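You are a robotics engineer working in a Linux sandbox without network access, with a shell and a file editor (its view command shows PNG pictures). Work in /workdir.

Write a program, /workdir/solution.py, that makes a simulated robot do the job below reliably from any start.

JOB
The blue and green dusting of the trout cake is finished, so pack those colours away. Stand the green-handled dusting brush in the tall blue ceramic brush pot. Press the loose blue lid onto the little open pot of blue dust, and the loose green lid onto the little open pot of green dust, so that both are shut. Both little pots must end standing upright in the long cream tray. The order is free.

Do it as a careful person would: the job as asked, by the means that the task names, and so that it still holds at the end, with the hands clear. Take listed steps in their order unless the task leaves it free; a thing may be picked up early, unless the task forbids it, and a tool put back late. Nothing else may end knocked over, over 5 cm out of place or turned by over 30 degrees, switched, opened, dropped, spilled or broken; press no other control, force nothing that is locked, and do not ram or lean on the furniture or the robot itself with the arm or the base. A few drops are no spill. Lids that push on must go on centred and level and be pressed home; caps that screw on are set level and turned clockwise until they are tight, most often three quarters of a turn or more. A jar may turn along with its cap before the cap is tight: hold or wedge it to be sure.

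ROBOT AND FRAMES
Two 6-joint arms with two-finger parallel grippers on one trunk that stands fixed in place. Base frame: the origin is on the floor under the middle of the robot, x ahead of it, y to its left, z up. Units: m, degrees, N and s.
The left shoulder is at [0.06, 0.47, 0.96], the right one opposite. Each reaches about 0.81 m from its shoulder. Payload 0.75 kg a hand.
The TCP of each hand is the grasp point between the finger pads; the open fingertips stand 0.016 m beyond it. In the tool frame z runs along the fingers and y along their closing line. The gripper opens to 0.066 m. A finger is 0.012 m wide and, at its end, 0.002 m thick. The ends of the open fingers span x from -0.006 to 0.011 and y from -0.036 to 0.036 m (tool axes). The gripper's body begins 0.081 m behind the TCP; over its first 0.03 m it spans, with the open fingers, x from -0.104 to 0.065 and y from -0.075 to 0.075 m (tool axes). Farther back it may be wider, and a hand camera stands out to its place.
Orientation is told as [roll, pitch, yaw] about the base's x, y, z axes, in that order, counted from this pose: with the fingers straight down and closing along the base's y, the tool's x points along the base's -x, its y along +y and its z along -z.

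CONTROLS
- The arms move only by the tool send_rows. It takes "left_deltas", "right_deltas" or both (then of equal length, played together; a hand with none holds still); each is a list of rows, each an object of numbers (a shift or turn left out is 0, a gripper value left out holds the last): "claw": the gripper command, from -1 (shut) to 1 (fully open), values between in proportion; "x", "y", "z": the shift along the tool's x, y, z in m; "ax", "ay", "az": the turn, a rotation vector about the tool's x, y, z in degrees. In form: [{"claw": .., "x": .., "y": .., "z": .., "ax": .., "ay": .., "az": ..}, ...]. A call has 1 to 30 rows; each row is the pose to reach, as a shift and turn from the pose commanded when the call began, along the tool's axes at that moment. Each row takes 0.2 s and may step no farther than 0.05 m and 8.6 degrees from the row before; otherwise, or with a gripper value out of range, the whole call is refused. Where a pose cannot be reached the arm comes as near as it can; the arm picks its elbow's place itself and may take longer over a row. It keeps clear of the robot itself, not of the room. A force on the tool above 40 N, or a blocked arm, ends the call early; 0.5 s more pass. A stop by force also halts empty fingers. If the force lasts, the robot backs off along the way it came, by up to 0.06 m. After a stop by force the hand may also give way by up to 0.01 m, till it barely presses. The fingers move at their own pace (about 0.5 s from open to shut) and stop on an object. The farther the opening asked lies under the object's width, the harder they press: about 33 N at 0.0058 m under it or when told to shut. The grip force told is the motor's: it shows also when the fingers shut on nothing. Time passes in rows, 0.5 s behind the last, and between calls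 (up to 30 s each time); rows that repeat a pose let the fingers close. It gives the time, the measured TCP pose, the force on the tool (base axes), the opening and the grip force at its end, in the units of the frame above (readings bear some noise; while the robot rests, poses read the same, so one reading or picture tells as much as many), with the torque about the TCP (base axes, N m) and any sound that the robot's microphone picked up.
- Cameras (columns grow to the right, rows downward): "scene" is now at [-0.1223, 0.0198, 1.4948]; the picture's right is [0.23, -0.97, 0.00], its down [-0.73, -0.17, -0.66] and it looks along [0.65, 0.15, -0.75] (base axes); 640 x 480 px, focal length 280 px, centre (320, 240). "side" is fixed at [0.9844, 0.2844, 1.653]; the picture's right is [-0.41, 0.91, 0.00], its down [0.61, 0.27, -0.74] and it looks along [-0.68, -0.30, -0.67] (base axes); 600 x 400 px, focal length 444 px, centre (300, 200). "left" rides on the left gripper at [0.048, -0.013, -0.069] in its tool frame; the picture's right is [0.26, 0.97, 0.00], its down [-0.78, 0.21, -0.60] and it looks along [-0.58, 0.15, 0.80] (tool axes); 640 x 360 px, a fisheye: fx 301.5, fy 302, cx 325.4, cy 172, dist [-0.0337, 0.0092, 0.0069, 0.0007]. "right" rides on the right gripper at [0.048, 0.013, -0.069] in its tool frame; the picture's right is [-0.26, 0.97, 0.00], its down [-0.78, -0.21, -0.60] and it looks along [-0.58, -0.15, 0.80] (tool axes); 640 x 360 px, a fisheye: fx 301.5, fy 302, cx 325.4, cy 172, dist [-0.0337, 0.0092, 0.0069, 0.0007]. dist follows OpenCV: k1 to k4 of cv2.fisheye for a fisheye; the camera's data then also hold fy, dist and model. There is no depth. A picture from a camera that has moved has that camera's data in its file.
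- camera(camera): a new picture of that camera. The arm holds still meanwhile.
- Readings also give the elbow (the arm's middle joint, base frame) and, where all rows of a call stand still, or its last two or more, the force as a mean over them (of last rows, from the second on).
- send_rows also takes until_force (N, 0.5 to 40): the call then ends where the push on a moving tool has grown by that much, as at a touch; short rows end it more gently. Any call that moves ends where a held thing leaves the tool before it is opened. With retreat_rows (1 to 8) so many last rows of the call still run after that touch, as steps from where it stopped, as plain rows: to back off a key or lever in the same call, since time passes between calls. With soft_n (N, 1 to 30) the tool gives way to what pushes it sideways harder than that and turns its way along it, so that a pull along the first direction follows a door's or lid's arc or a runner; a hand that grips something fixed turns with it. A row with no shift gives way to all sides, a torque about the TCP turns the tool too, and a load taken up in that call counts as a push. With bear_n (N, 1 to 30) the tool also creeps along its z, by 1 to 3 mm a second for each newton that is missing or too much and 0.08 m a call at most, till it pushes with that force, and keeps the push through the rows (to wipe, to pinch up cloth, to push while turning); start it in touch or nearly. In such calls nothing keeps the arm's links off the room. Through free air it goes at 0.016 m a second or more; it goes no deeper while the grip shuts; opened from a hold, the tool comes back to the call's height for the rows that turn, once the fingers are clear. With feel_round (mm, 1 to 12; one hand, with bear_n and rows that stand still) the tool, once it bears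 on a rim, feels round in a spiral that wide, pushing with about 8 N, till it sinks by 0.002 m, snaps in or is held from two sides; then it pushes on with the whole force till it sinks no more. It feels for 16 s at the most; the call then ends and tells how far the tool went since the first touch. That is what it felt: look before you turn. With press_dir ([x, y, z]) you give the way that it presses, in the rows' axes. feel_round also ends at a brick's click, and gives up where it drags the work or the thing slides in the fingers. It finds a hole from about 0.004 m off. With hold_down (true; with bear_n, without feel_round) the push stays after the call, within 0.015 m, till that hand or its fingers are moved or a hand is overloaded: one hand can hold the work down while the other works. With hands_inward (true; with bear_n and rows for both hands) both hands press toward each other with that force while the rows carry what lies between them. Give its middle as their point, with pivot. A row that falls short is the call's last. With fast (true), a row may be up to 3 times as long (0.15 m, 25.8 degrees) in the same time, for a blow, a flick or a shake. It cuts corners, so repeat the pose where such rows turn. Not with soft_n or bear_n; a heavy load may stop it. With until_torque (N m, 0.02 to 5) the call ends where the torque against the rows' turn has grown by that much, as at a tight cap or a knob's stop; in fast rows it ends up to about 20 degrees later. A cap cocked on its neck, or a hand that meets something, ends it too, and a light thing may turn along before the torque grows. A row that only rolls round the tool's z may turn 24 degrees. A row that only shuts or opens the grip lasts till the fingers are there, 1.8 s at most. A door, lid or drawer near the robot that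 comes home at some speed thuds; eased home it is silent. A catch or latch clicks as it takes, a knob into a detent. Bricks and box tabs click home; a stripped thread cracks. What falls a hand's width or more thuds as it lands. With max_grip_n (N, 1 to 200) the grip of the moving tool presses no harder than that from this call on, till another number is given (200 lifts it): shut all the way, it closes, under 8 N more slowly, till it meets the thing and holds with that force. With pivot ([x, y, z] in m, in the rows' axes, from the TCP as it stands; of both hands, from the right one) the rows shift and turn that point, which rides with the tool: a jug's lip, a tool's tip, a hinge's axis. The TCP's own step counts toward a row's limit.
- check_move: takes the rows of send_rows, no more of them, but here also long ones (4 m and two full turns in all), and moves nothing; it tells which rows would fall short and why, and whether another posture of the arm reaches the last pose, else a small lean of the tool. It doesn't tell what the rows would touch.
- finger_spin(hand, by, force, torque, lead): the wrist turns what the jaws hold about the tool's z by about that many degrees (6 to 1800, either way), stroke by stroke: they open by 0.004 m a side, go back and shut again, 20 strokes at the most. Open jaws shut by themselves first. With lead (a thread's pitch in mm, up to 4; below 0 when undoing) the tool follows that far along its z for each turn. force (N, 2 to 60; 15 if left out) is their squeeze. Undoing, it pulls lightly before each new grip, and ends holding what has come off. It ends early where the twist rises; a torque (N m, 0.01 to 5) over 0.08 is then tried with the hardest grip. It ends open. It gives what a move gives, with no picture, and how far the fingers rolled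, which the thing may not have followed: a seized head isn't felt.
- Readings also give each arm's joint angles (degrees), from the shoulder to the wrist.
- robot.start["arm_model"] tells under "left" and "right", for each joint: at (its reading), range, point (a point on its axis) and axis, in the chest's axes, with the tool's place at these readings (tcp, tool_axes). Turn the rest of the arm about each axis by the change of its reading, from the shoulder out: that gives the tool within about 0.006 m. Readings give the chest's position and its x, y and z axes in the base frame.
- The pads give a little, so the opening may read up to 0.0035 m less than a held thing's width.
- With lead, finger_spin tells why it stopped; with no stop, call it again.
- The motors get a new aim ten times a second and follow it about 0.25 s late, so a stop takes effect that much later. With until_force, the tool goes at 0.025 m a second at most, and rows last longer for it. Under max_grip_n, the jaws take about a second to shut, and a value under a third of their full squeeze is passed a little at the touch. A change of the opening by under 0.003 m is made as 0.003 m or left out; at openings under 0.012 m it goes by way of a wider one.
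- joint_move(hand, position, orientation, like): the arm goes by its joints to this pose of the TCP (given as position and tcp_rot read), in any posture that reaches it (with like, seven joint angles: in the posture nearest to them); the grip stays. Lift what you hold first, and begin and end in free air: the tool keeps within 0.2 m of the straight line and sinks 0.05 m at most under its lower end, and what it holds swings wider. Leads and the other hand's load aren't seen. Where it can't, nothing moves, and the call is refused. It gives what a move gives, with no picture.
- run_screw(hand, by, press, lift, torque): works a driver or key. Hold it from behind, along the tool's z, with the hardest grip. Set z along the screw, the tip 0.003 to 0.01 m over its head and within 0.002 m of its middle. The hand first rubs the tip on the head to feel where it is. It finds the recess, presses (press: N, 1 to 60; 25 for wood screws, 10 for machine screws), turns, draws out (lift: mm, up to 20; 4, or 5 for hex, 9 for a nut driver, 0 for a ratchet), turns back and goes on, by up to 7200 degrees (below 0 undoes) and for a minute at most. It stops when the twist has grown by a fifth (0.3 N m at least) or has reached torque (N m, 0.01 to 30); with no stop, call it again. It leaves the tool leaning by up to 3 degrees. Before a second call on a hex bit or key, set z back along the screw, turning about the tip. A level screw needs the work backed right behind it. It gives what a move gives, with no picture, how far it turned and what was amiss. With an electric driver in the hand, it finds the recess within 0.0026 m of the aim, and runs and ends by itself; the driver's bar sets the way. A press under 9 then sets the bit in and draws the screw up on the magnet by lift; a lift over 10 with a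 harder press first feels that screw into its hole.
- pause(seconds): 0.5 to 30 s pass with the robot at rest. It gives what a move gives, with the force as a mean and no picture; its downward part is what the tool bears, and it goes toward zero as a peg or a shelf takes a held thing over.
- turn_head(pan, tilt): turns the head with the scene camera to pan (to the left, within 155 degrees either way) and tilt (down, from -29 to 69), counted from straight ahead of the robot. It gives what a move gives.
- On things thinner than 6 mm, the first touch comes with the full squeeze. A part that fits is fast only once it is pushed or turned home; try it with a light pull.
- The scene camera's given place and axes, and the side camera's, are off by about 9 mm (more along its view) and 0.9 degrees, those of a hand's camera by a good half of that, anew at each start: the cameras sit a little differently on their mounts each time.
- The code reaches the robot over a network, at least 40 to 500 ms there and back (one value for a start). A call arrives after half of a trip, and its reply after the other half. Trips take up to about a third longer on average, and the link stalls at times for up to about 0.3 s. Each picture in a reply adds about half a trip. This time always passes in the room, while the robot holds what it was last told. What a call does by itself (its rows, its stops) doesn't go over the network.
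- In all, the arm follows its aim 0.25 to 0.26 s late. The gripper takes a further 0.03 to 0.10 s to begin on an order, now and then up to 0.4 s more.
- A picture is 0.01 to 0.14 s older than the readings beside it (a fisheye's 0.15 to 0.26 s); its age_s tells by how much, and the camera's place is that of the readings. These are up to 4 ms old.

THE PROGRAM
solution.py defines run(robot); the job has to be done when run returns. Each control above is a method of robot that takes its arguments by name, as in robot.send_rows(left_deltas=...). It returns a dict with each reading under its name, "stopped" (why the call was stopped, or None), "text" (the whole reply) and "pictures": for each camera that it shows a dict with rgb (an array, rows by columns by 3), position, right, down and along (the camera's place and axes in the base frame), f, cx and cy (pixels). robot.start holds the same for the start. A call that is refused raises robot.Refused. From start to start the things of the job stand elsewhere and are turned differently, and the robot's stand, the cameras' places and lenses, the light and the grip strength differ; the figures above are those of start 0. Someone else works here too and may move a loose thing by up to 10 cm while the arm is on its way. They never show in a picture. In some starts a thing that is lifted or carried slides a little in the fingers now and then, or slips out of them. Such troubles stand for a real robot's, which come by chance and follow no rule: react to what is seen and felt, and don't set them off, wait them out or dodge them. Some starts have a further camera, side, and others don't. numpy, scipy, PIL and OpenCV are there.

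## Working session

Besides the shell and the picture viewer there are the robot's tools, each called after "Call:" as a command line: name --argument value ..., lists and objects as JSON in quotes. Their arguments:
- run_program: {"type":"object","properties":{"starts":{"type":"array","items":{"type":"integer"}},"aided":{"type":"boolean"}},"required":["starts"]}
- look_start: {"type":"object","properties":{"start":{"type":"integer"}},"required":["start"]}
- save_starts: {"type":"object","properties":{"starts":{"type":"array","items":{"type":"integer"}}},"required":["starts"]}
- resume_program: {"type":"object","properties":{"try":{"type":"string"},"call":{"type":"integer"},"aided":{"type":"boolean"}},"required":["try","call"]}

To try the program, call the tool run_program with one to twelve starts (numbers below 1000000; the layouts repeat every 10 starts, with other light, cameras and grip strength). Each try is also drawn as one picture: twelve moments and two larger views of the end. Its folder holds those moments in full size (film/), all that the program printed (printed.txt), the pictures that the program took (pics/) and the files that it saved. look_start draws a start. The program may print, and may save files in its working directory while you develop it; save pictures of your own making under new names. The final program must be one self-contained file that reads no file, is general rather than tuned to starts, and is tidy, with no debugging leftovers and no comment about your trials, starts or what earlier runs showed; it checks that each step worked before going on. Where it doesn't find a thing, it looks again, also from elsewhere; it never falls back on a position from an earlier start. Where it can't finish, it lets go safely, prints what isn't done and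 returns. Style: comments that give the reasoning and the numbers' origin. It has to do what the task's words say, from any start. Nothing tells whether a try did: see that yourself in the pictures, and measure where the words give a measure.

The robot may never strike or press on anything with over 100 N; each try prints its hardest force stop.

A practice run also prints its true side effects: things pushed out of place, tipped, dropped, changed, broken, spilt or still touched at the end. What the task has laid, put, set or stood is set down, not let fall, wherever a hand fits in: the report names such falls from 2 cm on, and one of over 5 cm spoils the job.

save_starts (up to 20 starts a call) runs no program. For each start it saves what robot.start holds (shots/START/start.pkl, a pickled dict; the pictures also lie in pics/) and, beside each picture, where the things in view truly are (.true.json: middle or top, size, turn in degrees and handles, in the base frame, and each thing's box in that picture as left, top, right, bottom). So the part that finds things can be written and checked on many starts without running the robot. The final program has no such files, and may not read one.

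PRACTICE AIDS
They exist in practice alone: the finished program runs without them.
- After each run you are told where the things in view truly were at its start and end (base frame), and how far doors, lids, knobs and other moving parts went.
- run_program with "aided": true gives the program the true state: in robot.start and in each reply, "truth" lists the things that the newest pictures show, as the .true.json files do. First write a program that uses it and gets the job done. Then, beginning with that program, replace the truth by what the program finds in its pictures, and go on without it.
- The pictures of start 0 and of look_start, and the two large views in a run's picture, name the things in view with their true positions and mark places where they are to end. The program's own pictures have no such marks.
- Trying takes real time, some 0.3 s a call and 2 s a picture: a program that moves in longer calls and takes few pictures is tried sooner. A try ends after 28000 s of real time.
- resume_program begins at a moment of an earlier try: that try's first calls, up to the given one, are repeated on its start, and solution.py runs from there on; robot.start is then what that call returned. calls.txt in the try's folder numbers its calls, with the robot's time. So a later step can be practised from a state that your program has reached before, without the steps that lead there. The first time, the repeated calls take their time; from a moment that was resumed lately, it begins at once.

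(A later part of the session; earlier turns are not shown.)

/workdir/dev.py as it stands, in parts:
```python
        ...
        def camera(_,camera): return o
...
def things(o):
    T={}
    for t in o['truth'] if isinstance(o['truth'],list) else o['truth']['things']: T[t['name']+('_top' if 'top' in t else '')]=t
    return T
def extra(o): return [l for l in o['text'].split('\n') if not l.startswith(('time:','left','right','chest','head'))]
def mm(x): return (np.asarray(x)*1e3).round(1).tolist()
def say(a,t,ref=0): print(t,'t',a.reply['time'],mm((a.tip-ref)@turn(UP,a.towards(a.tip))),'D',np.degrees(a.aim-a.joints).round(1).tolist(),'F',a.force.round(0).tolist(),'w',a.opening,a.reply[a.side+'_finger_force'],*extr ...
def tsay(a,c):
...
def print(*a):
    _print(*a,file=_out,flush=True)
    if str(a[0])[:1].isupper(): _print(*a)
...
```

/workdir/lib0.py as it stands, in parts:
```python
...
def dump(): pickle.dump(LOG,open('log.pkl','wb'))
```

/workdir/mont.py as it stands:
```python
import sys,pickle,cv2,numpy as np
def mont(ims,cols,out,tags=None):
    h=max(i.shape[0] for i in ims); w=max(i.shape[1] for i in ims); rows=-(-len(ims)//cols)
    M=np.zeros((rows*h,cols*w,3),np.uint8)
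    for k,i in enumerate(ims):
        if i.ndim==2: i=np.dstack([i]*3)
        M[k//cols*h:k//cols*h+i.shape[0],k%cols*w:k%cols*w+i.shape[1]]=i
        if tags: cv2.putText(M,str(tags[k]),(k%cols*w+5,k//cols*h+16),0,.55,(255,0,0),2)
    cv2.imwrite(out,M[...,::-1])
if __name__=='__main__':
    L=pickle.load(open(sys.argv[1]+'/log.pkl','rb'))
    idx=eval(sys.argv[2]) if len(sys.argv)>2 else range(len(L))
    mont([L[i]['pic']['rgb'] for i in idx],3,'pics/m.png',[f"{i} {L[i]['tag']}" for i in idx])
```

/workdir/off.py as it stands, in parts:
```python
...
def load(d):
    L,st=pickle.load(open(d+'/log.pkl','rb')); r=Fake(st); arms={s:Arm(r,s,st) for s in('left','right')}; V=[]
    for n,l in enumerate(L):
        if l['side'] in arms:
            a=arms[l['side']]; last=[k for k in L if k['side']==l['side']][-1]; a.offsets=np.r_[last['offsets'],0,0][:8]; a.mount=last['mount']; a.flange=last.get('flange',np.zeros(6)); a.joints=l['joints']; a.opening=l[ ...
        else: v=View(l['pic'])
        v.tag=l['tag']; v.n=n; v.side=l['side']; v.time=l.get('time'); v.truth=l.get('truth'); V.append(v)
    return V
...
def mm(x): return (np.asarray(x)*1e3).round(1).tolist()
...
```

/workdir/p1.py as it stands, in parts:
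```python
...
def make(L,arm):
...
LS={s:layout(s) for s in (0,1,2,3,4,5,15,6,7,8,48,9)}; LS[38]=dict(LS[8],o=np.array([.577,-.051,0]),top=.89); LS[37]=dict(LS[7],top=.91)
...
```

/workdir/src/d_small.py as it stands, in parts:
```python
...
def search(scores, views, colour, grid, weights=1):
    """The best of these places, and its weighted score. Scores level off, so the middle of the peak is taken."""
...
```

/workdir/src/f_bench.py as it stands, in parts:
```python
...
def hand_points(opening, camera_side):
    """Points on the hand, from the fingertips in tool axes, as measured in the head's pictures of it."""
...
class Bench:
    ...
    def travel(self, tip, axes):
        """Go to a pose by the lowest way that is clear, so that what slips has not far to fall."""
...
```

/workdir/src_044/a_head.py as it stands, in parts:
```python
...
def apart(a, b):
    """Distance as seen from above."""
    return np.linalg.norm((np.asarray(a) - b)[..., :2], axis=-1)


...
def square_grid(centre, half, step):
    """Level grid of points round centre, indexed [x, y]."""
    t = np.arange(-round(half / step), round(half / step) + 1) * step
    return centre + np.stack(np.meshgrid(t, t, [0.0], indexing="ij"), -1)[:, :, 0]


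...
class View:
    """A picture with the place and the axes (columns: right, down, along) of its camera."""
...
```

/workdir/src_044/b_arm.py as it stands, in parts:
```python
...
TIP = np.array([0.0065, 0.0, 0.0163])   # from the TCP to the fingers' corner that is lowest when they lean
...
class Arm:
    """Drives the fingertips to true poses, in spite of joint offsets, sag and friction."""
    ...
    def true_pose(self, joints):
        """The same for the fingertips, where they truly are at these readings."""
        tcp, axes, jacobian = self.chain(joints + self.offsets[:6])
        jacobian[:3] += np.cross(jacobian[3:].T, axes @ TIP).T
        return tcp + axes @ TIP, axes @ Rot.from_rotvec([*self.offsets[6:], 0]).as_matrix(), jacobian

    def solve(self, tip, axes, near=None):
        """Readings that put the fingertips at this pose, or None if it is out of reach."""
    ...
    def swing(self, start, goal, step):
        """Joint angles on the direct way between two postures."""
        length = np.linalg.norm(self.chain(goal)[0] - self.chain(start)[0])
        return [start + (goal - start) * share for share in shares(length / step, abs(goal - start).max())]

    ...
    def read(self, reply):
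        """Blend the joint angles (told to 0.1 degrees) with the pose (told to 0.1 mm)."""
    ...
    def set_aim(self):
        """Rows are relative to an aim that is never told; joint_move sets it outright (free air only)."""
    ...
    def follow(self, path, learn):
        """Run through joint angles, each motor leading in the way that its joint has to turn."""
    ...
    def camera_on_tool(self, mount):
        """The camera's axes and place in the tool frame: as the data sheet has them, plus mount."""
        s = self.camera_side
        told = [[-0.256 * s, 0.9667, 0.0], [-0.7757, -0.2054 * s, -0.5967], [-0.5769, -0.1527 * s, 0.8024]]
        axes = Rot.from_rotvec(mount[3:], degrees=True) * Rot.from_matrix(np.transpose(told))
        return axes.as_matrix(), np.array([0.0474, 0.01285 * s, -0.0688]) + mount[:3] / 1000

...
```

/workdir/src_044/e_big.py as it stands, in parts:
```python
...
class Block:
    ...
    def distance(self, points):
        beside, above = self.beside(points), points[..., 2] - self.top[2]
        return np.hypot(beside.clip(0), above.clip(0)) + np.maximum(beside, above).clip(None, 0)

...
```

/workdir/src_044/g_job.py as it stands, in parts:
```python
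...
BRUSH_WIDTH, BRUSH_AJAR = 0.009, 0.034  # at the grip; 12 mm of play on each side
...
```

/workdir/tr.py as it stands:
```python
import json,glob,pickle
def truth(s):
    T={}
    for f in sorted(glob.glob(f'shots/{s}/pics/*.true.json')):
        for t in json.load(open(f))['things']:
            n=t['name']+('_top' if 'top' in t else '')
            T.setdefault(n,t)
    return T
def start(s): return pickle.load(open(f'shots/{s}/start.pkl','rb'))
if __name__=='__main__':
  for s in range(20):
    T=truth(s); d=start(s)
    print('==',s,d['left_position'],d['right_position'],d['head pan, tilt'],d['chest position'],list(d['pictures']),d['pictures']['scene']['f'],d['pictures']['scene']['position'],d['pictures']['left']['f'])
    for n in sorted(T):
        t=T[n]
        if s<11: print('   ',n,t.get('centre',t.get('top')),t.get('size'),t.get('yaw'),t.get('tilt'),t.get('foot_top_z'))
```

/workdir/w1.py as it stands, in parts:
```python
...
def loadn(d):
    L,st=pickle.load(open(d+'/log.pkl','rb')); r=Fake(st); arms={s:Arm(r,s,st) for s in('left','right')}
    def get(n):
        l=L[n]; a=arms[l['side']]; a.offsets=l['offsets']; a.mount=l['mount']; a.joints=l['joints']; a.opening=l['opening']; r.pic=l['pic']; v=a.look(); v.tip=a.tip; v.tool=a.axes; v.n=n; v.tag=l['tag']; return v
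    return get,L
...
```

View /workdir/o.png

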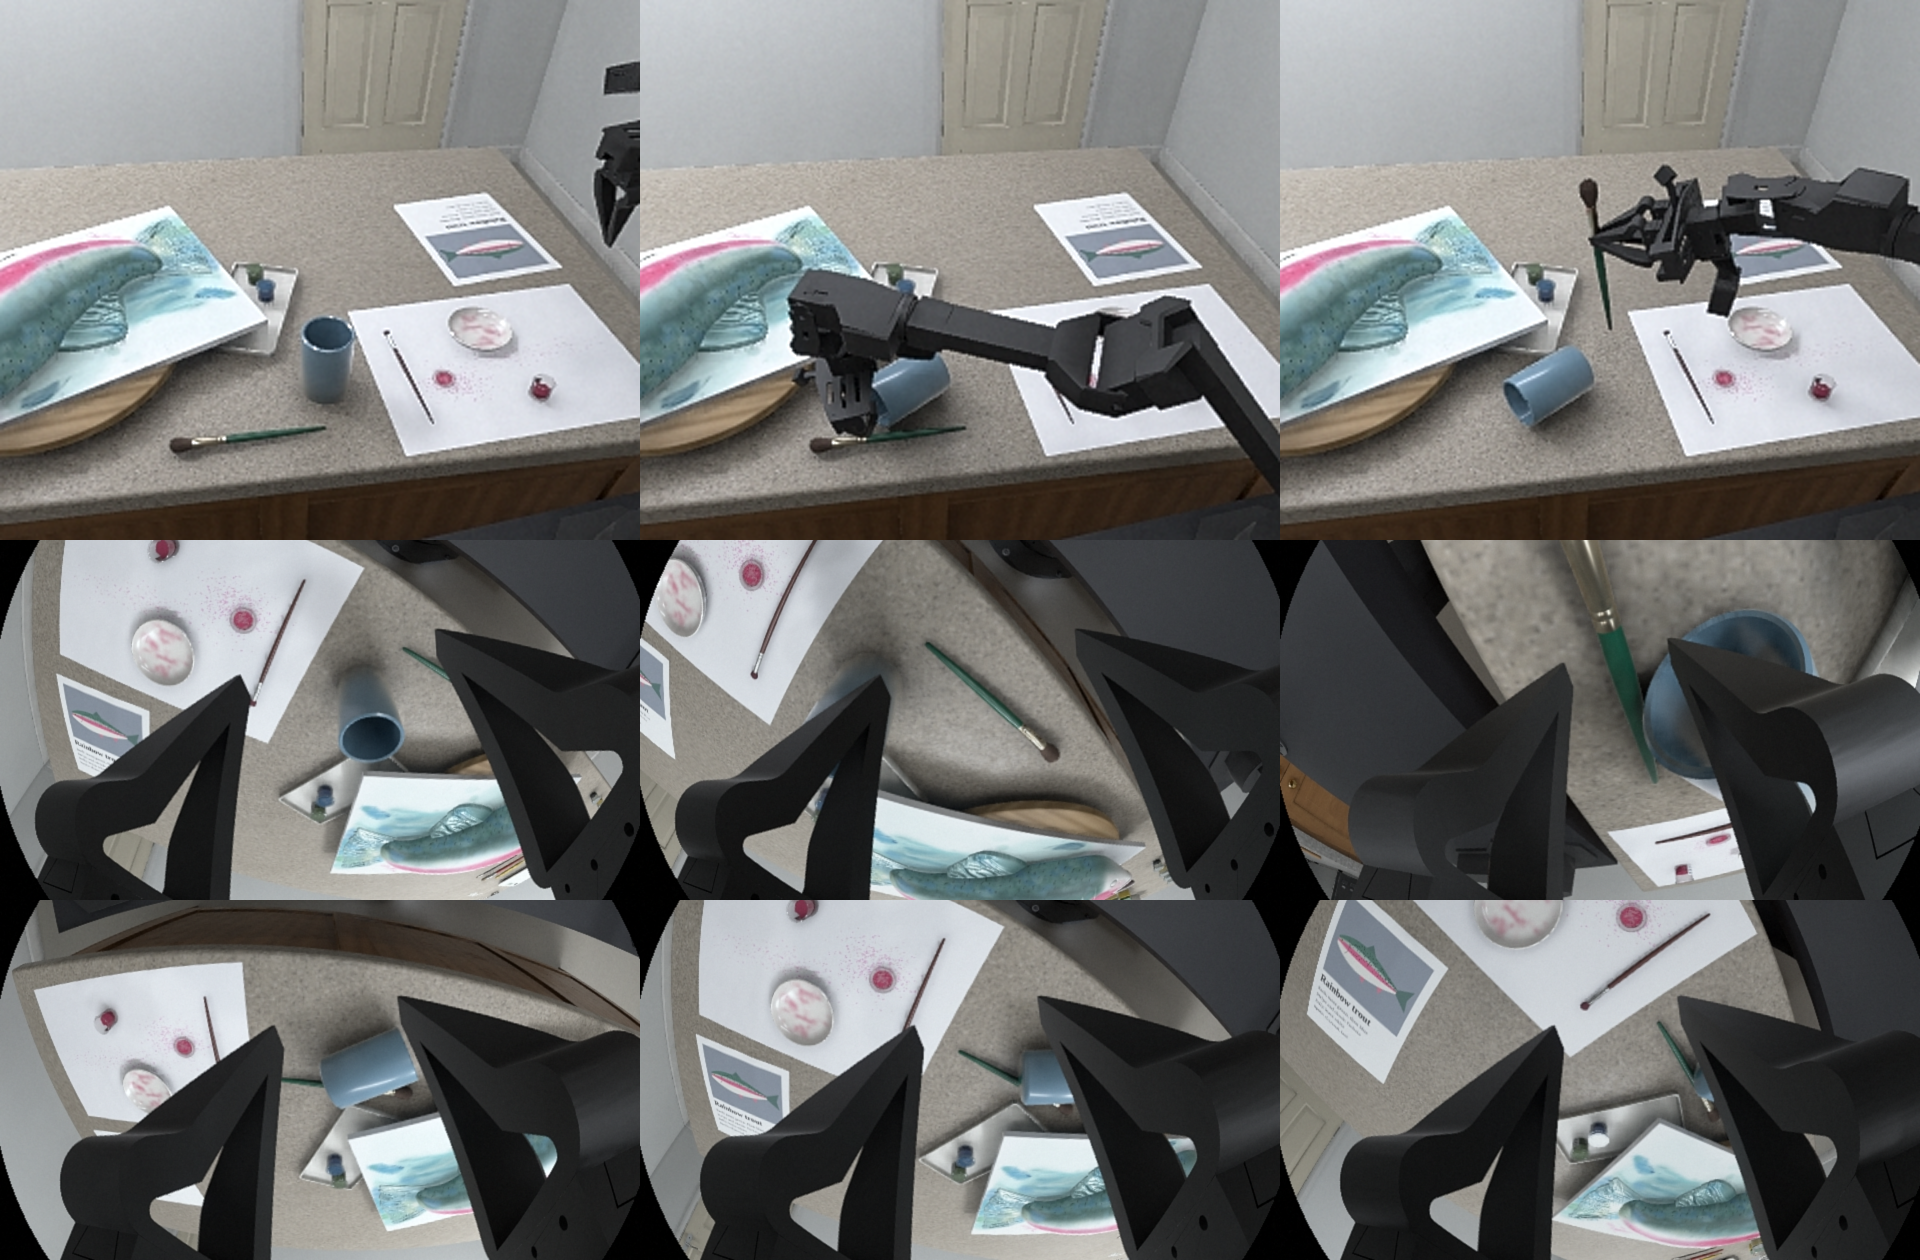

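```bash
cd /workdir && cat w1.py; cat p1.py | head -60; cat runs/044_start1008/pics/314_right.json; echo; cat runs/044_start1008/pics/320_right.json; ls shots | tr '\n' ' ' | cut -c1-300
```

```text
from off import *
L,st=pickle.load(open('runs/033_start98/log.pkl','rb'))
def loadn(d):
    L,st=pickle.load(open(d+'/log.pkl','rb')); r=Fake(st); arms={s:Arm(r,s,st) for s in('left','right')}
    def get(n):
        l=L[n]; a=arms[l['side']]; a.offsets=l['offsets']; a.mount=l['mount']; a.joints=l['joints']; a.opening=l['opening']; r.pic=l['pic']; v=a.look(); v.tip=a.tip; v.tool=a.axes; v.n=n; v.tag=l['tag']; return v
    return get,L
if __name__=='__main__':
    get,_=loadn('runs/033_start98')
    foot=np.array([.540,-.0547,.958]); ims=[]
    for n in (41,48,55):
        v=get(n); f,sh=fit_outline([v],SHUT_POT_OUTLINE,'green',foot,0.005)
        print(n,mm(f-foot),sh,shut_pot_scores(v,'green',foot),lid_scores(v,'green',foot+UP*SHUT_LID),pot_scores(v,'green',foot), fit_outline([v],SHUT_POT_OUTLINE,'green',foot,0.002)[1],lean_of(v.tool))
        ims.append(crop(v,foot+UP*.015,90,2.5,[(outline_points(v,SHUT_POT_OUTLINE,foot),(255,0,0)),(outline_points(v,SHUT_POT_OUTLINE,f),(0,0,255))]))
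    get,_=loadn('runs/033_start95')
    for n in (37,59,126):
        v=get(n); ims.append(crop(v,v.tip-UP*.035,90,2.5))
    mont(ims,3,'pics/m.png')
from off import *
import builtins
_p=builtins.print
def layout(s):
    T=truth(s); g=lambda n:np.array(T[n].get('centre',T[n].get('top'))); o=at_height(g('blue dust pot'),0); R=turn(UP,bearing(g('green dust pot')-o)-113.3)
    return dict(o=o,yaw=bearing(R[:,0]),tray=(at_height(g('pot tray_top'),0)-o)@R,tyaw=T['pot tray_top']['yaw']-bearing(R[:,0]),jar=(at_height(g('brush pot'),0)-o)@R,brush=(at_height(g('dusting brush'),0)-o)@R,byaw=T['dusting brush']['yaw']-bearing(R[:,0]),top=g('blue dust pot')[2]-.0625)
ST=start(0); ARMS=[Arm(Fake(ST),s,ST) for s in('left','right')]
def make(L,arm):
    R=turn(UP,L['yaw']); W=lambda p,z:at_height(L['o']+R@np.r_[p[:2],0],L['top']+z)
    p=Packer.__new__(Packer); p.arm=arm; p.top=L['top']; p.brush_up=False; p.blocked=[]; p.load=np.zeros((0,3))
    p.jar=Block(W(L['jar'],JAR_HEIGHT),radius=JAR_RADIUS); p.board=Block(W([.011,.237],.048),114+L['yaw'],BOARD_SIZE); p.tray=Block(W(L['tray'],.014),L['tyaw']+L['yaw'],TRAY_SIZE)
    p.lids={'green':Small('green','lid',W([-.088,.119],.048)),'blue':Small('blue','lid',W([.022,.048],.048))}
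    p.pots={'green':Small('green','open pot',W([-.037,.086],.048)),'blue':Small('blue','open pot',W([0,0],.048))}
    for t in [*p.lids.values(),*p.pots.values()]: t.seen=True
    p.bristles=L['byaw']+L['yaw']+90; p.grip=W(L['brush'],0)+heading(p.bristles)*.0225
    return p
def job(p):
    out=[]
    lean=lambda a:int(round(np.degrees(np.arccos(-a[2,2]))))
    for c in('green','blue'):
        lid,pot=p.lids[c],p.pots[c]
        try:
            a,b=p.plan_lid(lid,pot); out.append(('L',lean(a),int(wrapped(bearing(a[:,1])-p.board.yaw)),mm(p.clearance([(lid.foot+UP*.01,a)],AJAR,[lid])[0])))
        except Trouble: out.append('FAIL lid '+c)
        lid.seen=False; pot.become('shut pot')
        try:
            pl,a,b=p.plan_stow(pot); pot.foot=pl; pl=pl+UP*POT_GRIP
            out.append(('S',lean(a),mm(p.clearance([(pl,b)],AJAR,[pot])[0]),int(1e3*apart(pl,p.arm.shoulder)),int(1e3*(min(-p.tray.beside(pl)-.004,p.board.beside(pl)-.002)-LID_RADIUS))))
        except Trouble: out.append('FAIL stow '+c)
    try: out.append(p.plan_brush(p.grip,p.bristles)[0])
    except Trouble: out.append('FAIL brush')
    return out
def pick(L): return min(ARMS,key=lambda a:apart(L['o']+turn(UP,L['yaw'])@[-.018,.043,0],a.shoulder))
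def draw(p):
    im=np.full((400,400,3),255,np.uint8); c=p.tray.top; f=lambda P:(200-(np.array(P)-c)[...,1::-1]*800)
    poly(im,f(corners(p.board)),(0,0,0)); poly(im,f(corners(p.tray)),(200,150,0)); poly(im,f(p.jar.top+ring(20)*.035),(0,0,255)); poly(im,f([c,p.arm.shoulder]),(255,0,0))
    for k,t in p.pots.items(): poly(im,f(t.foot+ring(20)*.017),(0,160,0) if k=='green' else (0,0,255))
    return im
LS={s:layout(s) for s in (0,1,2,3,4,5,15,6,7,8,48,9)}; LS[38]=dict(LS[8],o=np.array([.577,-.051,0]),top=.89); LS[37]=dict(LS[7],top=.91)
def quiet(f,*a):
    builtins.print=lambda *a:None
    try: return f(*a)
    finally: builtins.print=_p
if __name__=='__main__':
    ims=[]
    for s,L in LS.items():
        p=make(L,pick(L)); t=time.time(); o=quiet(job,p); print(s,*o,round(time.time()-t)); ims.append(draw(p))
        if len(sys.argv)>1: print('    ',round(L['yaw']),mm(L['tray'])[:2],round(L['tyaw']%180),mm(L['jar'])[:2],mm(L['brush'])[:2],round(L['byaw']))
    mont(ims,5,'pics/m.png')
{"position": [0.3472, -0.2454, 1.1509], "right": [-0.9209, 0.3897, -0.0131], "down": [0.3177, 0.7694, 0.5542], "along": [0.2261, 0.5062, -0.8323], "f": 301.5, "cx": 325.4, "cy": 172.0, "fy": 302.0, "dist": [-0.0337, 0.0092, 0.0069, 0.0007], "model": "fisheye", "age_s": 0.173}
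{"position": [0.3556, 0.0267, 1.0], "right": [0.9525, -0.298, 0.0627], "down": [-0.2423, -0.6169, 0.7489], "along": [-0.1844, -0.7285, -0.6598], "f": 301.5, "cx": 325.4, "cy": 172.0, "fy": 302.0, "dist": [-0.0337, 0.0092, 0.0069, 0.0007], "model": "fisheye", "age_s": 0.154}0 1 10 102 108 11 112 118 12 122 128 13 138 14 148 15 158 16 168 17 178 18 188 19 198 2 208 218 228 238 3 4 40 400 401 402 403 404 405 406 407 408 409 41 410 411 412 413 414 415 416 417 418 419 42 420 421 422 423 424 425 426 427 428 429 43 430 431 432 433 434 435 436 437 438 439 44 440 441 442 443 4
```

```bash
cd /workdir && cat off.py | head -40; cat > x1.py <<'E'
from p1 import *
import json
a=ARMS[1]
def pose(n):
    j=json.load(open(f'runs/044_start1008/pics/{n}_right.json')); C=Rot.from_matrix(np.transpose([j[k] for k in('right','down','along')])).as_matrix()
    ca,pl=a.camera_on_tool(np.zeros(6)); A=C@ca.T; return np.array(j['position'])-A@(pl-TIP),A
p=make(LS[38],a); print(mm(p.jar.top),a.shoulder, a.pivots, a.hinges, a.home_tcp)
q0=a.solve(*pose(314)); q1=a.solve(*pose(320)); print(np.degrees(q0).round(),np.degrees(q1).round(),mm(pose(314)[0]),mm(pose(320)[0]))
a.joints=q0; a.opening=BRUSH_AJAR
def fol(path,learn):
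    own=hand_points(a.opening,1)
    print(len(path))
    for q in path:
        t,A,_=a.true_pose(q); d=p.jar.distance(t+own@A.T); print(np.degrees(q).round(),mm(t),mm(d.min()),mm(own[d.argmin()]))
a.follow=fol
p.travel(*pose(320))
E
python3 x1.py
```

```text
import glob,pickle,time,sys
exec(''.join(open(f).read() for f in sorted(glob.glob('/workdir/'+__import__('os').environ.get('SRC','src')+'/*.py'))))
from mont import mont
from tr import truth,start
np.set_printoptions(precision=4,suppress=True,linewidth=200)
class Fake:
    def __init__(s,st): s.start=st
    def camera(s,camera): return {'pictures':{camera:s.pic}}
def old(s,side,idx):
    r=Fake(start(s)); a=Arm(r,side); L=pickle.load(open(f'runs/004_start{s}/log.pkl','rb')); V=[]
    for i in idx:
        l=L[i]; a.read({side+'_joint angles':l['q'],side+'_position':l['p'],side+'_tcp_rot':Rot.from_matrix(l['R']@FINGERS_DOWN).as_euler('xyz',degrees=True),side+'_gripper_width':l['w'],side+'_force':[0,0,0]}); r.pic=l['pic']; V.append(a.look())
    return a,V
def ortho(v,c,half,step):
    G=square_grid(c,half,step)[::-1,::-1]; return sample(v.rgb,v.project(G))*v.sees(G)[...,None]
def poly(im,uv,col,s=1,closed=True):
    cv2.polylines(im,[np.round(((uv+.5)*s-.5)*16).astype(np.int32)],closed,col,1,cv2.LINE_AA,4)
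def dots(im,uv,col,s=1,r=1):
    for u in np.reshape(uv,(-1,2)): cv2.circle(im,tuple(int(x) for x in np.clip(np.round((u+.5)*s-.5),-9,9999)),r,col,-1)
def crop(v,X,half=60,s=4,draw=()):
    c=np.round(v.project(X)).astype(int); im=cv2.warpAffine(v.rgb,np.float32([[s,0,(half-c[0])*s+(s-1)/2],[0,s,(half-c[1])*s+(s-1)/2]]),(int(2*half*s),)*2,flags=cv2.INTER_CUBIC)
    for P,col in draw: dots(im,v.project(P)-c+half,col,s)
    return np.ascontiguousarray(im[::-1,::-1])
def load(d):
    L,st=pickle.load(open(d+'/log.pkl','rb')); r=Fake(st); arms={s:Arm(r,s,st) for s in('left','right')}; V=[]
    for n,l in enumerate(L):
        if l['side'] in arms:
            a=arms[l['side']]; last=[k for k in L if k['side']==l['side']][-1]; a.offsets=np.r_[last['offsets'],0,0][:8]; a.mount=last['mount']; a.flange=last.get('flange',np.zeros(6)); a.joints=l['joints']; a.opening=l['opening']; r.pic=l['pic']; v=a.look(); v.arm=a; v.tip=a.tip; v.tool=a.axes
        else: v=View(l['pic'])
        v.tag=l['tag']; v.n=n; v.side=l['side']; v.time=l.get('time'); v.truth=l.get('truth'); V.append(v)
    return V
def lastrun(s=None): return sorted(glob.glob('/workdir/runs/*_start'+('*' if s is None else str(s))))[-1]
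S10=[10,1,12,3,14,15,6,7,8,9]
def sv(s):
    d=f'/workdir/runs/015_start{s}'; V=load(d); return V[0],V[3:],float(open(d+'/printed.txt').read().split()[1])
def alltruth(V):
    T={}
    for v in V:
        for t in (v.truth if isinstance(v.truth,list) else v.truth['things']): T.setdefault(t['name'],t)
    return T
[401.0, -177.0, 995.0] [ 0.0598 -0.47    0.96  ] [[ 0.0598 -0.47    0.9119]
 [ 0.0598 -0.47    0.96  ]
 [ 0.0171 -0.47    1.2629]
 [ 0.2069 -0.4702  1.326 ]
 [ 0.3017 -0.4703  1.3575]
 [ 0.3009 -0.4701  1.2528]] [[ 0.      0.      1.    ]
 [ 0.0011  1.      0.    ]
 [ 0.0011  1.      0.    ]
 [ 0.9489 -0.0011  0.3156]
 [ 0.0005  1.      0.0019]
 [-0.0079  0.0019 -1.    ]] [ 0.3002 -0.4699  1.1578]
[ 42.  11.  72.  -2.  99. -40.] [ 60.  46.  42.  -6. 103. 152.] [365.0, -211.3, 1063.7] [340.4, -31.0, 925.7]
34
[ 42.  12.  71.  -2.  99. -34.] [365.4, -205.6, 1060.8] 65.3 [-9.0, -19.0, -0.0]
[ 43.  13.  70.  -2. 100. -28.] [365.7, -199.9, 1057.7] 62.4 [-9.0, -19.0, -0.0]
[ 44.  14.  69.  -2. 100. -22.] [365.9, -194.1, 1054.6] 59.3 [-9.0, -19.0, -0.0]
[ 44.  15.  68.  -3. 100. -16.] [366.0, -188.2, 1051.4] 56.2 [-9.0, -19.0, -0.0]
[ 45.  16.  67.  -3. 100. -10.] [366.1, -182.3, 1048.0] 53.1 [-9.0, -19.0, -0.0]
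[ 45.  18.  66.  -3. 100.  -4.] [366.0, -176.3, 1044.6] 49.8 [-9.0, -19.0, -0.0]
[ 46.  19.  66.  -3. 100.   2.] [365.9, -170.3, 1041.1] 46.5 [-9.0, -19.0, -0.0]
[ 46.  20.  65.  -3. 100.   8.] [365.7, -164.3, 1037.5] 43.0 [-9.0, -19.0, -0.0]
[ 47.  21.  64.  -3. 100.  14.] [365.4, -158.2, 1033.8] 39.6 [-9.0, -19.0, -0.0]
[ 47.  22.  63.  -3. 100.  20.] [365.1, -152.1, 1029.9] 36.0 [-9.0, -19.0, -0.0]
[ 48.  23.  62.  -3. 101.  26.] [364.7, -146.0, 1026.0] 32.3 [-9.0, -19.0, -0.0]
[ 49.  24.  61.  -4. 101.  32.] [364.2, -139.9, 1022.0] 28.6 [-9.0, -19.0, -0.0]
[ 49.  25.  60.  -4. 101.  38.] [363.7, -133.8, 1017.9] 24.8 [-9.0, -19.0, -0.0]
[ 50.  26.  59.  -4. 101.  44.] [363.1, -127.8, 1013.8] 21.8 [-9.0, -19.0, -0.0]
[ 50.  27.  58.  -4. 101.  50.] [362.4, -121.7, 1009.5] 20.6 [-9.0, -19.0, -0.0]
[ 51.  28.  57.  -4. 101.  56.] [361.7, -115.7, 1005.1] 21.7 [-9.0, -19.0, -0.0]
[ 51.  29.  56.  -4. 101.  62.] [360.9, -109.7, 1000.7] 25.0 [-9.0, -19.0, -0.0]
[ 52.  30.  55.  -4. 101.  68.] [360.1, -103.8, 996.2] 30.0 [-9.0, -19.0, -0.0]
[ 52.  32.  54.  -5. 101.  74.] [359.1, -98.0, 991.5] 35.4 [-11.9, -19.0, -8.0]
[ 53.  33.  54.  -5. 102.  80.] [358.2, -92.2, 986.9] 41.0 [-14.8, -19.0, -16.0]
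[ 54.  34.  53.  -5. 102.  86.] [357.1, -86.5, 982.1] 46.4 [-14.8, -19.0, -16.0]
[ 54.  35.  52.  -5. 102.  92.] [356.0, -80.9, 977.3] 51.9 [-17.6, -19.0, -24.0]
[ 55.  36.  51.  -5. 102.  98.] [354.8, -75.4, 972.4] 57.6 [-20.5, -19.0, -32.0]
[ 55.  37.  50.  -5. 102. 104.] [353.6, -69.9, 967.4] 63.4 [-20.5, -19.0, -32.0]
[ 56.  38.  49.  -5. 102. 110.] [352.2, -64.6, 962.4] 69.2 [-23.4, -19.0, -40.0]
[ 56.  39.  48.  -5. 102. 116.] [350.8, -59.4, 957.3] 75.2 [-26.3, -19.0, -48.0]
[ 57.  40.  47.  -6. 102. 122.] [349.3, -54.3, 952.1] 81.6 [-26.3, -19.0, -48.0]
[ 57.  41.  46.  -6. 102. 128.] [347.7, -49.4, 946.9] 80.8 [-110.0, 26.0, -110.0]
[ 58.  42.  45.  -6. 102. 134.] [346.0, -44.6, 941.7] 77.2 [-110.0, 26.0, -110.0]
[ 59.  43.  44.  -6. 103. 140.] [344.3, -39.9, 936.4] 74.3 [-110.0, 26.0, -110.0]
[ 59.  44.  43.  -6. 103. 146.] [342.4, -35.4, 931.1] 72.7 [-110.0, 26.0, -110.0]
[ 59.  45.  43.  -6. 103. 149.] [341.2, -32.7, 927.8] 72.5 [-110.0, 26.0, -110.0]
[ 60.  45.  43.  -6. 103. 151.] [340.6, -31.4, 926.2] 72.7 [-110.0, 26.0, -110.0]
[ 60.  46.  42.  -6. 103. 152.] [340.4, -31.0, 925.7] 72.8 [-110.0, 26.0, -110.0]
```

```bash
cd /workdir && cat > exp5.py <<'E'

def run(robot):
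    o=robot.pause(seconds=0.5); a=Arm(robot,'right',o); print('Q',np.degrees(a.joints).round(1),mm(a.tip))
    def tr():
        o=robot.camera(camera='scene'); T=things(o); print('T',mm(a.tip),np.degrees(a.joints).round(1).tolist(),T.get('brush pot',{}).get('centre'),T.get('brush pot',{}).get('size'),T.get('brush pot',{}).get('tilt'),extra(a.reply))
    tr()
    if a.joints[5]>0: return
    q0=np.radians([42,11,72,-2,99,-40]); q1=np.radians([60,46,42,-6,103,152])
    a.set_aim(); path=a.swing(a.joints,q1,0.025)
    for i in range(0,24,3):
        a.follow(path[i:i+3],False); tr()
E
sed -i "s/a.force.round(0).tolist()/np.round(a.reply[a.side+'_force']).tolist()/" dev.py; grep -n 'force' src/b_arm.py; ./mk exp5.py
```

```text
8:# A nearly straight arm turns joint friction into a force reading close to the 40 N stop.
126:        self.force = np.array(told.get("mean force", told["force"])) #dev
1709 solution.py
```

Call:
resume_program --try "044_start1008" --call 275 --aided true

```text
start 1008: the program ran to its end; ended at 510 s after 19 calls; force stops 0; side effects: brush jar was pushed out of place; brush jar is still touched; picture: runs/045_start1008/film.png
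truly, at the start (base frame, m): dusting brush middle [0.334, -0.058, 0.898], turned -3.0 degrees; brush pot middle [0.401, -0.177, 0.943], turned -115.0 degrees; blue dust pot middle [0.577, -0.051, 0.953], turned 51.0 degrees; pot tray top [0.592, -0.107, 0.894], turned 157.0 degrees; green dust pot middle [0.548, 0.038, 0.953], turned 25.0 degrees; black pot lid middle [0.394, 0.628, 0.919], turned 84.0 degrees; black dust pot middle [0.394, 0.628, 0.905], turned 84.0 degrees; flat brush middle [0.398, -0.302, 0.895], turned -90.0 degrees; yellow dust pot middle [0.403, 0.718, 0.905], turned 84.0 degrees; pink pot lid middle [0.378, -0.35, 0.894], turned 84.0 degrees; green pot lid middle [0.5, 0.075, 0.942], turned 84.0 degrees; trout cake middle [0.597, 0.183, 0.979], turned 109.0 degrees; water glass middle [0.58, 0.68, 0.929], turned 84.0 degrees; white dust pot middle [0.411, 0.797, 0.905], turned 84.0 degrees; blue pot lid middle [0.603, -0.005, 0.942], turned 84.0 degrees; pot tray middle [0.592, -0.107, 0.898], turned 157.0 degrees
truly, at the end (base frame, m): dusting brush middle [0.334, -0.058, 0.898], turned -3.0 degrees; brush pot middle [0.392, -0.08, 0.95], turned -124.0 degrees; blue dust pot middle [0.611, -0.133, 0.909], turned 44.0 degrees; pot tray top [0.592, -0.107, 0.894], turned 157.0 degrees; green dust pot middle [0.659, -0.123, 0.909], turned 8.0 degrees; flat brush middle [0.398, -0.302, 0.895], turned -90.0 degrees; pot tray middle [0.592, -0.107, 0.898], turned 157.0 degrees; blue pot lid middle [0.611, -0.133, 0.923], turned 64.0 degrees; black pot lid middle [0.394, 0.628, 0.919], turned 84.0 degrees; pink pot lid middle [0.378, -0.35, 0.894], turned 84.0 degrees; black dust pot middle [0.394, 0.628, 0.905], turned 84.0 degrees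; green pot lid middle [0.659, -0.123, 0.923], turned 85.0 degrees; wooden turntable middle [0.564, 0.209, 0.918], turned to -0.8 degrees (shut 0.0, open 360.0); trout cake middle [0.597, 0.183, 0.979], turned 109.0 degrees; cake board middle [0.609, 0.183, 0.933], turned 109.0 degrees; yellow dust pot middle [0.403, 0.718, 0.905], turned 84.0 degrees
truly, parts that move: wooden turntable turns from 0 (shut) to 360 (open) degrees: -0 at the start, -1.1 to -0 on the way, -0.8 at the end
Q [ 42.1  10.8  72.4  -2.   99.1 -40.5] [364.1, -211.2, 1063.5]
T [364.1, -211.2, 1063.5] [42.1, 10.8, 72.4, -2.0, 99.1, -40.5] [0.401, -0.177, 0.943] [0.07, 0.07, 0.105] 0 []
T [365.0, -194.4, 1054.7] [43.7, 14.0, 69.7, -2.5, 99.4, -23.0] [0.401, -0.177, 0.943] [0.07, 0.07, 0.105] 0 []
T [364.8, -177.0, 1045.5] [45.4, 17.3, 66.6, -2.9, 100.1, -5.6] [0.401, -0.177, 0.943] [0.07, 0.07, 0.105] 0 []
T [364.2, -159.6, 1035.0] [46.9, 20.5, 63.9, -3.1, 100.5, 12.0] [0.4, -0.114, 0.944] [0.07, 0.07, 0.105] 0 []
T [363.5, -141.1, 1023.1] [48.6, 23.7, 61.2, -3.5, 100.6, 29.4] [0.399, -0.097, 0.943] [0.07, 0.07, 0.105] 0 []
T [361.2, -122.9, 1010.3] [50.2, 26.9, 58.6, -3.8, 100.9, 47.1] [0.399, -0.097, 0.943] [0.07, 0.07, 0.105] 0 []
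T [358.7, -104.9, 999.8] [51.9, 30.0, 55.5, -4.2, 101.5, 64.5] [0.398, -0.097, 0.944] [0.07, 0.07, 0.105] 0 []
T [353.4, -85.5, 999.5] [53.8, 31.8, 52.4, -4.4, 101.8, 82.0] [0.397, -0.09, 0.947] [0.07, 0.07, 0.105] 8 []
T [343.7, -63.1, 995.0] [56.2, 34.1, 49.3, -4.3, 102.1, 99.3] [0.392, -0.08, 0.95] [0.07, 0.07, 0.105] 18 []
```

```bash
cd /workdir; ls runs/044_start1008/pics | grep png | sed -n 1,85p | tr '\n' ' ' | sed 's/_right.png//g'; python3 - <<'E'
import cv2,numpy as np,glob
from mont import mont
F=sorted(glob.glob('/workdir/runs/044_start1008/pics/*_right.png'))[19:43]
ims=[]
for f in F:
    im=cv2.imread(f)[::-1,::-1,::-1][40:340,120:520].copy(); cv2.putText(im,f[-13:-10],(5,20),0,.7,(255,0,0),2); ims.append(im)
mont(ims,5,'/workdir/o.png')
E
```

```text
000_left.png 000 000_scene.png 000_side.png 008_scene.png 010_scene.png 012_scene.png 017 019 022 023 025 028 030 032 035 038 040 043 045 048 050 053 055 058 062 065 067 070 072 075 079 084 087 090 092 098 101 103 115 117 120 122 124 127 130 135 138 141 143 156 158 160 163 165 167 170 174 184 186 189 192 194 196 199 201 203 206 211 214 216 218 229 231 234 236 238 240 243 248 251 253 255 267 270 
```

View /workdir/o.png

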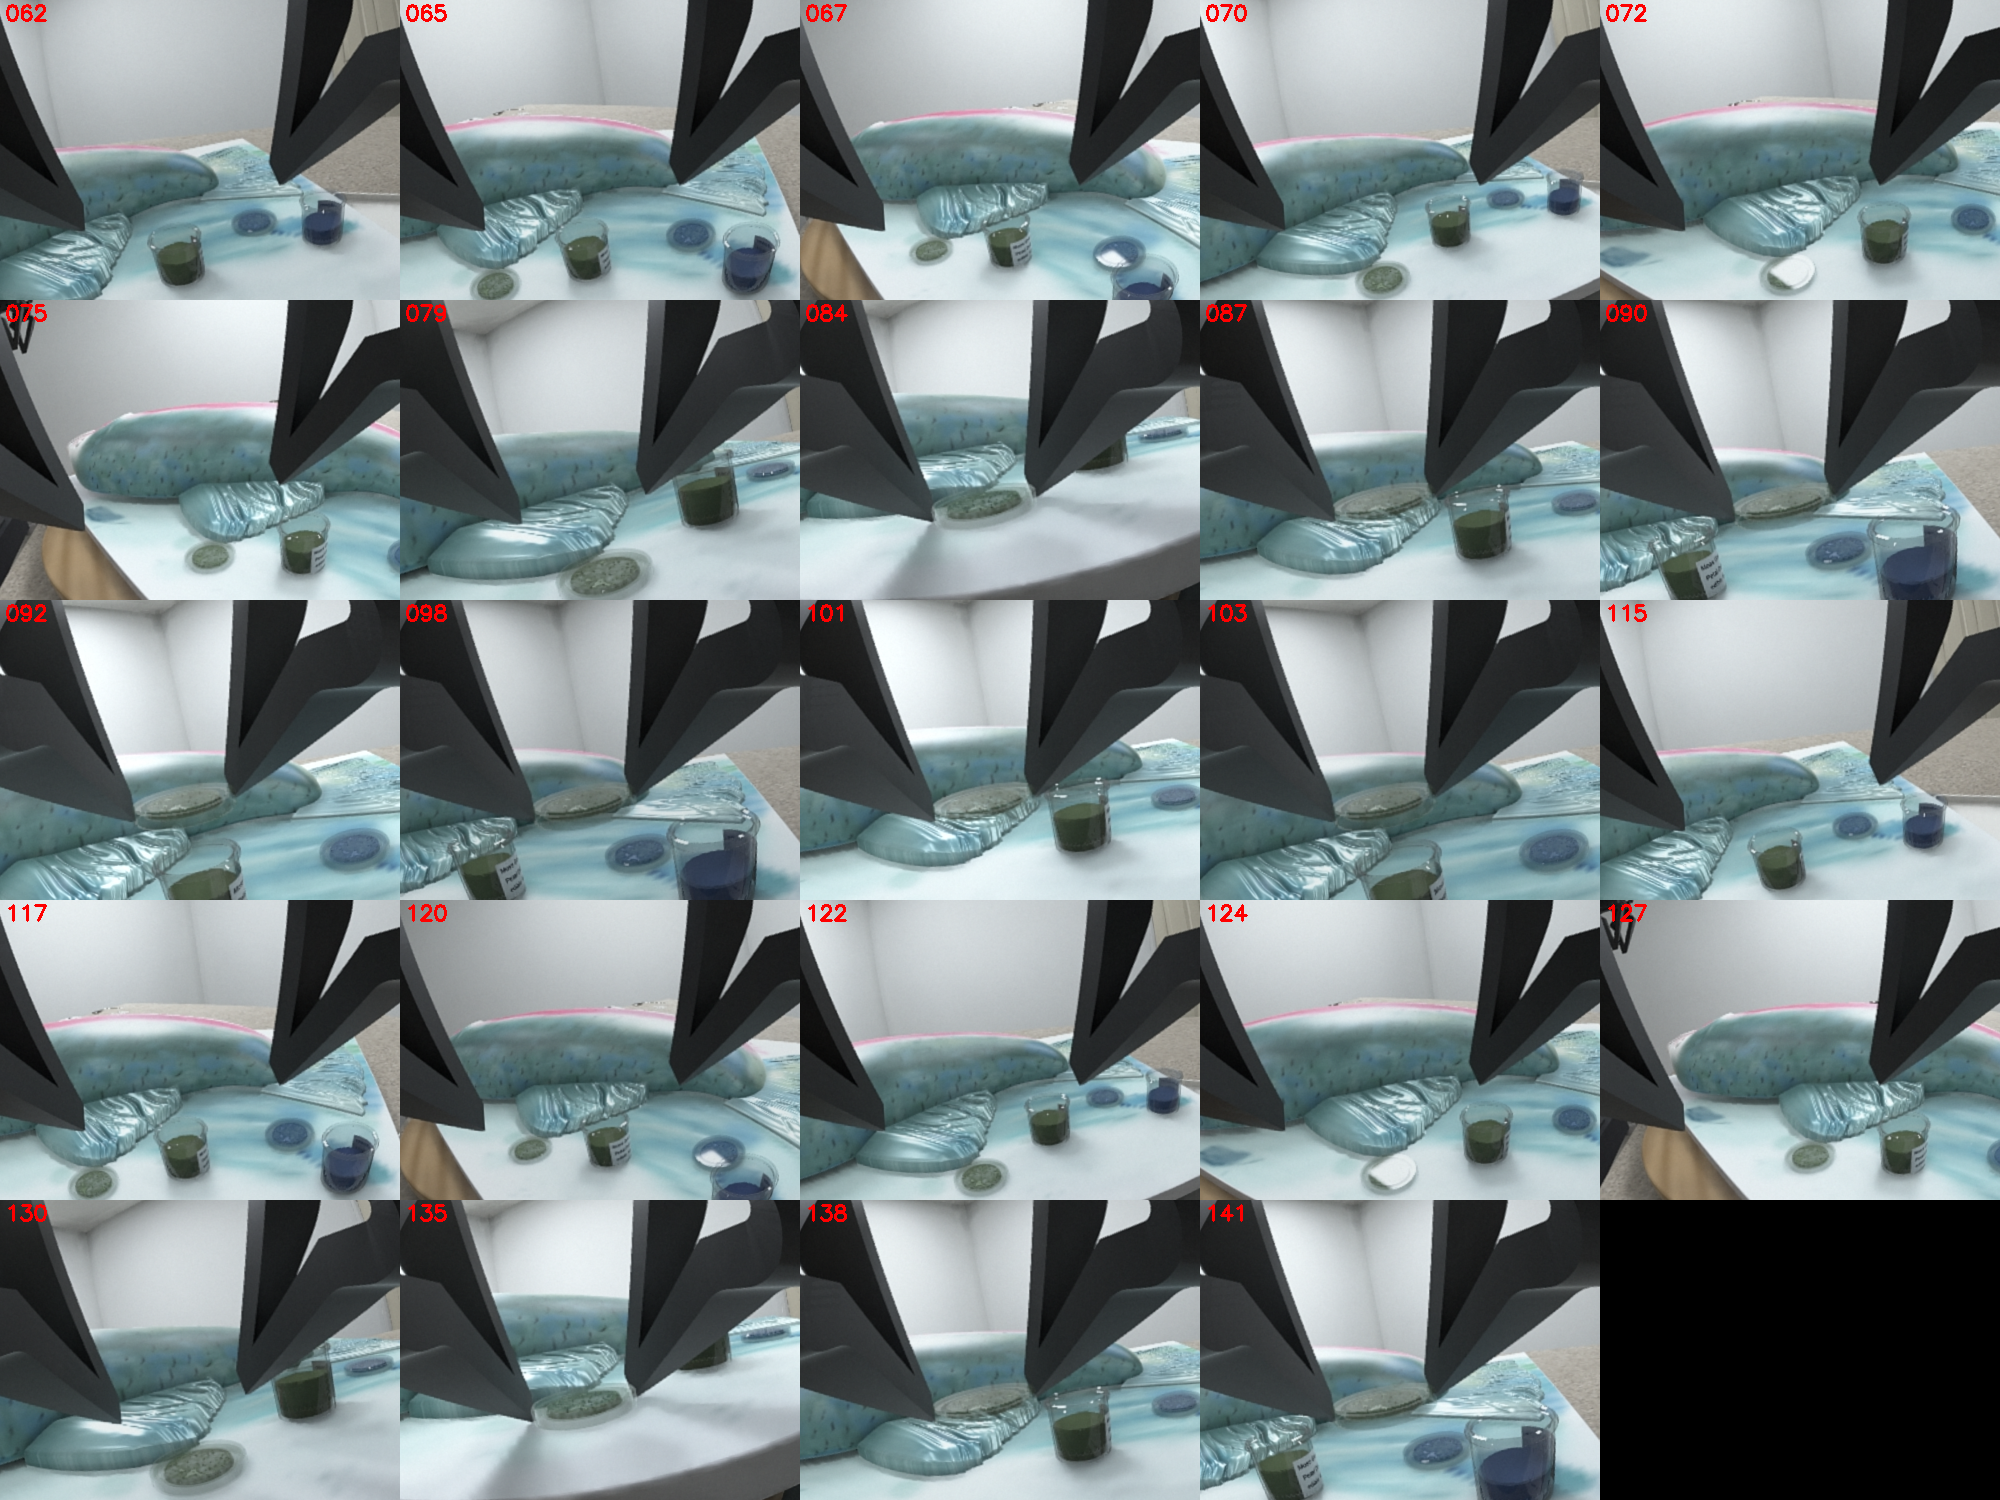

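```bash
cd /workdir && grep -n '#dev$' src/f_bench.py | cut -c1-200; grep -n 'jar' runs/043_start600/dev.txt; cat > x2.py <<'E'
from w1 import *
import re
from multiprocessing import Pool
def one(f):
    t=open(f).read(); get,L=loadn(f[:-8]); R=[]
    m=re.search(r'^jar (\[.*?\])',t,re.M)
    if not m: return R
    jar=np.array(eval(m[1]))/1e3; side=[l['side'] for l in L if l['side']!='scene'][0]
    for n,l in enumerate(L):
        if l['side']=='scene':
            if n<3: continue
            v=View(l['pic'])
        elif l['side']!=side or not l['offsets'].any(): continue
        else: v=get(n)
        ft,_=search(jar_scores,[v],None,square_grid(jar,0.13,0.005)); ft,s=search(jar_scores,[v],None,square_grid(ft,0.012,0.001))
        R.append((f[5:-8],n,l['tag'],float(s),float(apart(ft,jar))))
    return R
F=[f for f in sorted(glob.glob('runs/0[34]*_start*/dev.txt')) if f[5:8] in('032','033','034','041','043')]
with Pool(2) as p: R=sum(p.map(one,F),[])
pickle.dump(R,open('x2.pkl','wb')); print(len(R))
E
OMP_NUM_THREADS=1 timeout 570 python3 x2.py
```

```text
80:        print('top', self.top, arm.side, np.degrees(arm.offsets).round(1), arm.mount.round(1)) #dev
191:        print('board', mm(self.board.top), self.board.yaw, round(score, 2)) #dev
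201:        print('board', mm(board.top), board.yaw, round(score, 2)) #dev
215:        foot, score = search(thing.scores, views, thing.colour, grid, weights); print('  spot', thing, half, mm(foot), round(score, 2)); return foot, score #dev
225:        print('  fit', thing, mm(foot), round(share, 2), 'view', views[0].n) #dev
246:        print('tray', mm(tray.top), tray.yaw, round(score, 2), 'view', views[0].n) #dev
250:            print('  known', mm(known.top), known.yaw, round(its_score, 2)) #dev
283:        print('jar', mm(foot), round(score, 2), 'view', views[0].n) #dev
1:head jar [378.0, 42.0, 900.0] 0.61
7:jar [366.9, 12.8, 903.5] 0.82 view 6
83:jar [369.1, 13.1, 903.5] 0.73 view 64
84:in jar [np.int64(0), np.int64(0), np.int64(0)] view 64
85:jar [369.4, 42.0, 903.5] 0.78 view 67
89:jar [369.5, 42.1, 903.5] 0.78 view 71
95:jar [370.1, 41.8, 903.5] 0.77 view 73
99:jar [368.1, 11.7, 903.5] 0.5 view 75
100:in jar [np.int64(0), np.int64(587), np.int64(565)] view 75
3145
```

```bash
cd /workdir && python3 - <<'E'
import pickle,collections,numpy as np
R=pickle.load(open('x2.pkl','rb'))
G=collections.defaultdict(list)
for r in R: G[r[2]].append(r)
for k,v in G.items():
    tol=.045 if k=='head' else .018
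    print(k,len(v),'seen',sum(r[3]>.35 and r[4]<tol for r in v),'false',[(r[0],r[1],round(r[3],2),round(r[4],3)) for r in sorted((r for r in v if r[4]>tol),key=lambda r:-r[3])[:4]])
H=collections.defaultdict(list)
for r in G['head']: H[r[0]].append((round(r[3],2),int(r[4]*1e3)))
for k,v in H.items():
    if min(v)[0]<.5: print(k,v)
E
```

```text
locate.close_ups 1236 seen 5 false [('033_start208', 42, 0.24, 0.038), ('043_start208', 42, 0.21, 0.044), ('043_start208', 56, 0.19, 0.042), ('043_start609', 39, 0.19, 0.025)]
shut.take 144 seen 0 false [('032_start71', 48, 0.02, 0.164), ('032_start67', 27, 0.0, 0.179), ('032_start67', 28, 0.0, 0.179), ('032_start67', 49, 0.0, 0.179)]
<genexpr>.seat 304 seen 0 false [('041_start445', 51, 0.1, 0.161), ('032_start78', 63, 0.08, 0.195), ('043_start608', 30, 0.08, 0.191), ('032_start68', 51, 0.08, 0.181)]
locate_tray.close_ups 504 seen 76 false [('034_start55', 31, 0.29, 0.024), ('041_start496', 80, 0.27, 0.127), ('043_start606', 79, 0.26, 0.077), ('033_start85', 78, 0.25, 0.031)]
stow.take 153 seen 0 false [('032_start68', 61, 0.09, 0.177), ('043_start208', 60, 0.07, 0.183), ('043_start608', 64, 0.07, 0.176), ('033_start208', 60, 0.06, 0.181)]
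locate_jar.overview 300 seen 214 false [('032_start71', 75, 0.16, 0.158), ('043_start601', 78, 0.15, 0.153), ('033_start81', 75, 0.14, 0.155), ('043_start208', 177, 0.13, 0.111)]
head 144 seen 135 false [('033_start38', 72, 0.08, 0.073), ('043_start38', 72, 0.07, 0.072), ('032_start78', 84, 0.05, 0.135), ('033_start88', 72, 0.05, 0.138)]
locate_brush.overview 144 seen 85 false [('043_start603', 70, 0.22, 0.027), ('041_start517', 72, 0.2, 0.051), ('043_start600', 69, 0.2, 0.025), ('041_start406', 70, 0.19, 0.026)]
attempt.stand_brush 96 seen 1 false [('033_start88', 75, 0.29, 0.023), ('032_start75', 74, 0.28, 0.148), ('041_start496', 74, 0.27, 0.023), ('043_start607', 75, 0.25, 0.019)]
take.approach 96 seen 0 false [('034_start15', 39, 0.06, 0.187), ('043_start601', 62, 0.04, 0.121), ('043_start608', 38, 0.04, 0.189), ('043_start208', 37, 0.03, 0.135)]
locate.overview 24 seen 8 false [('043_start208', 65, 0.12, 0.059), ('043_start208', 160, 0.1, 0.059), ('043_start208', 83, 0.08, 0.06), ('043_start208', 100, 0.06, 0.125)]
032_start68 [(0.63, 5), (0.04, 27), (0.63, 5)]
032_start78 [(0.73, 6), (0.05, 134), (0.73, 6)]
033_start38 [(0.82, 21), (0.08, 73), (0.81, 21)]
033_start88 [(0.69, 10), (0.05, 137), (0.69, 10)]
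033_start95 [(0.7, 24), (0.7, 24), (0.42, 20)]
033_start98 [(0.75, 15), (0.03, 124), (0.73, 14)]
034_start15 [(0.76, 17), (0.76, 17), (0.43, 15)]
034_start55 [(0.68, 11), (0.68, 11), (0.38, 14)]
034_start95 [(0.72, 24), (0.71, 23), (0.36, 19)]
034_start98 [(0.72, 15), (0.04, 135), (0.7, 15)]
041_start445 [(0.72, 10), (0.71, 10), (0.38, 7)]
041_start465 [(0.74, 16), (0.76, 16), (0.34, 10)]
043_start38 [(0.82, 20), (0.07, 71), (0.81, 20)]
043_start608 [(0.72, 11), (0.04, 92), (0.71, 12)]
```

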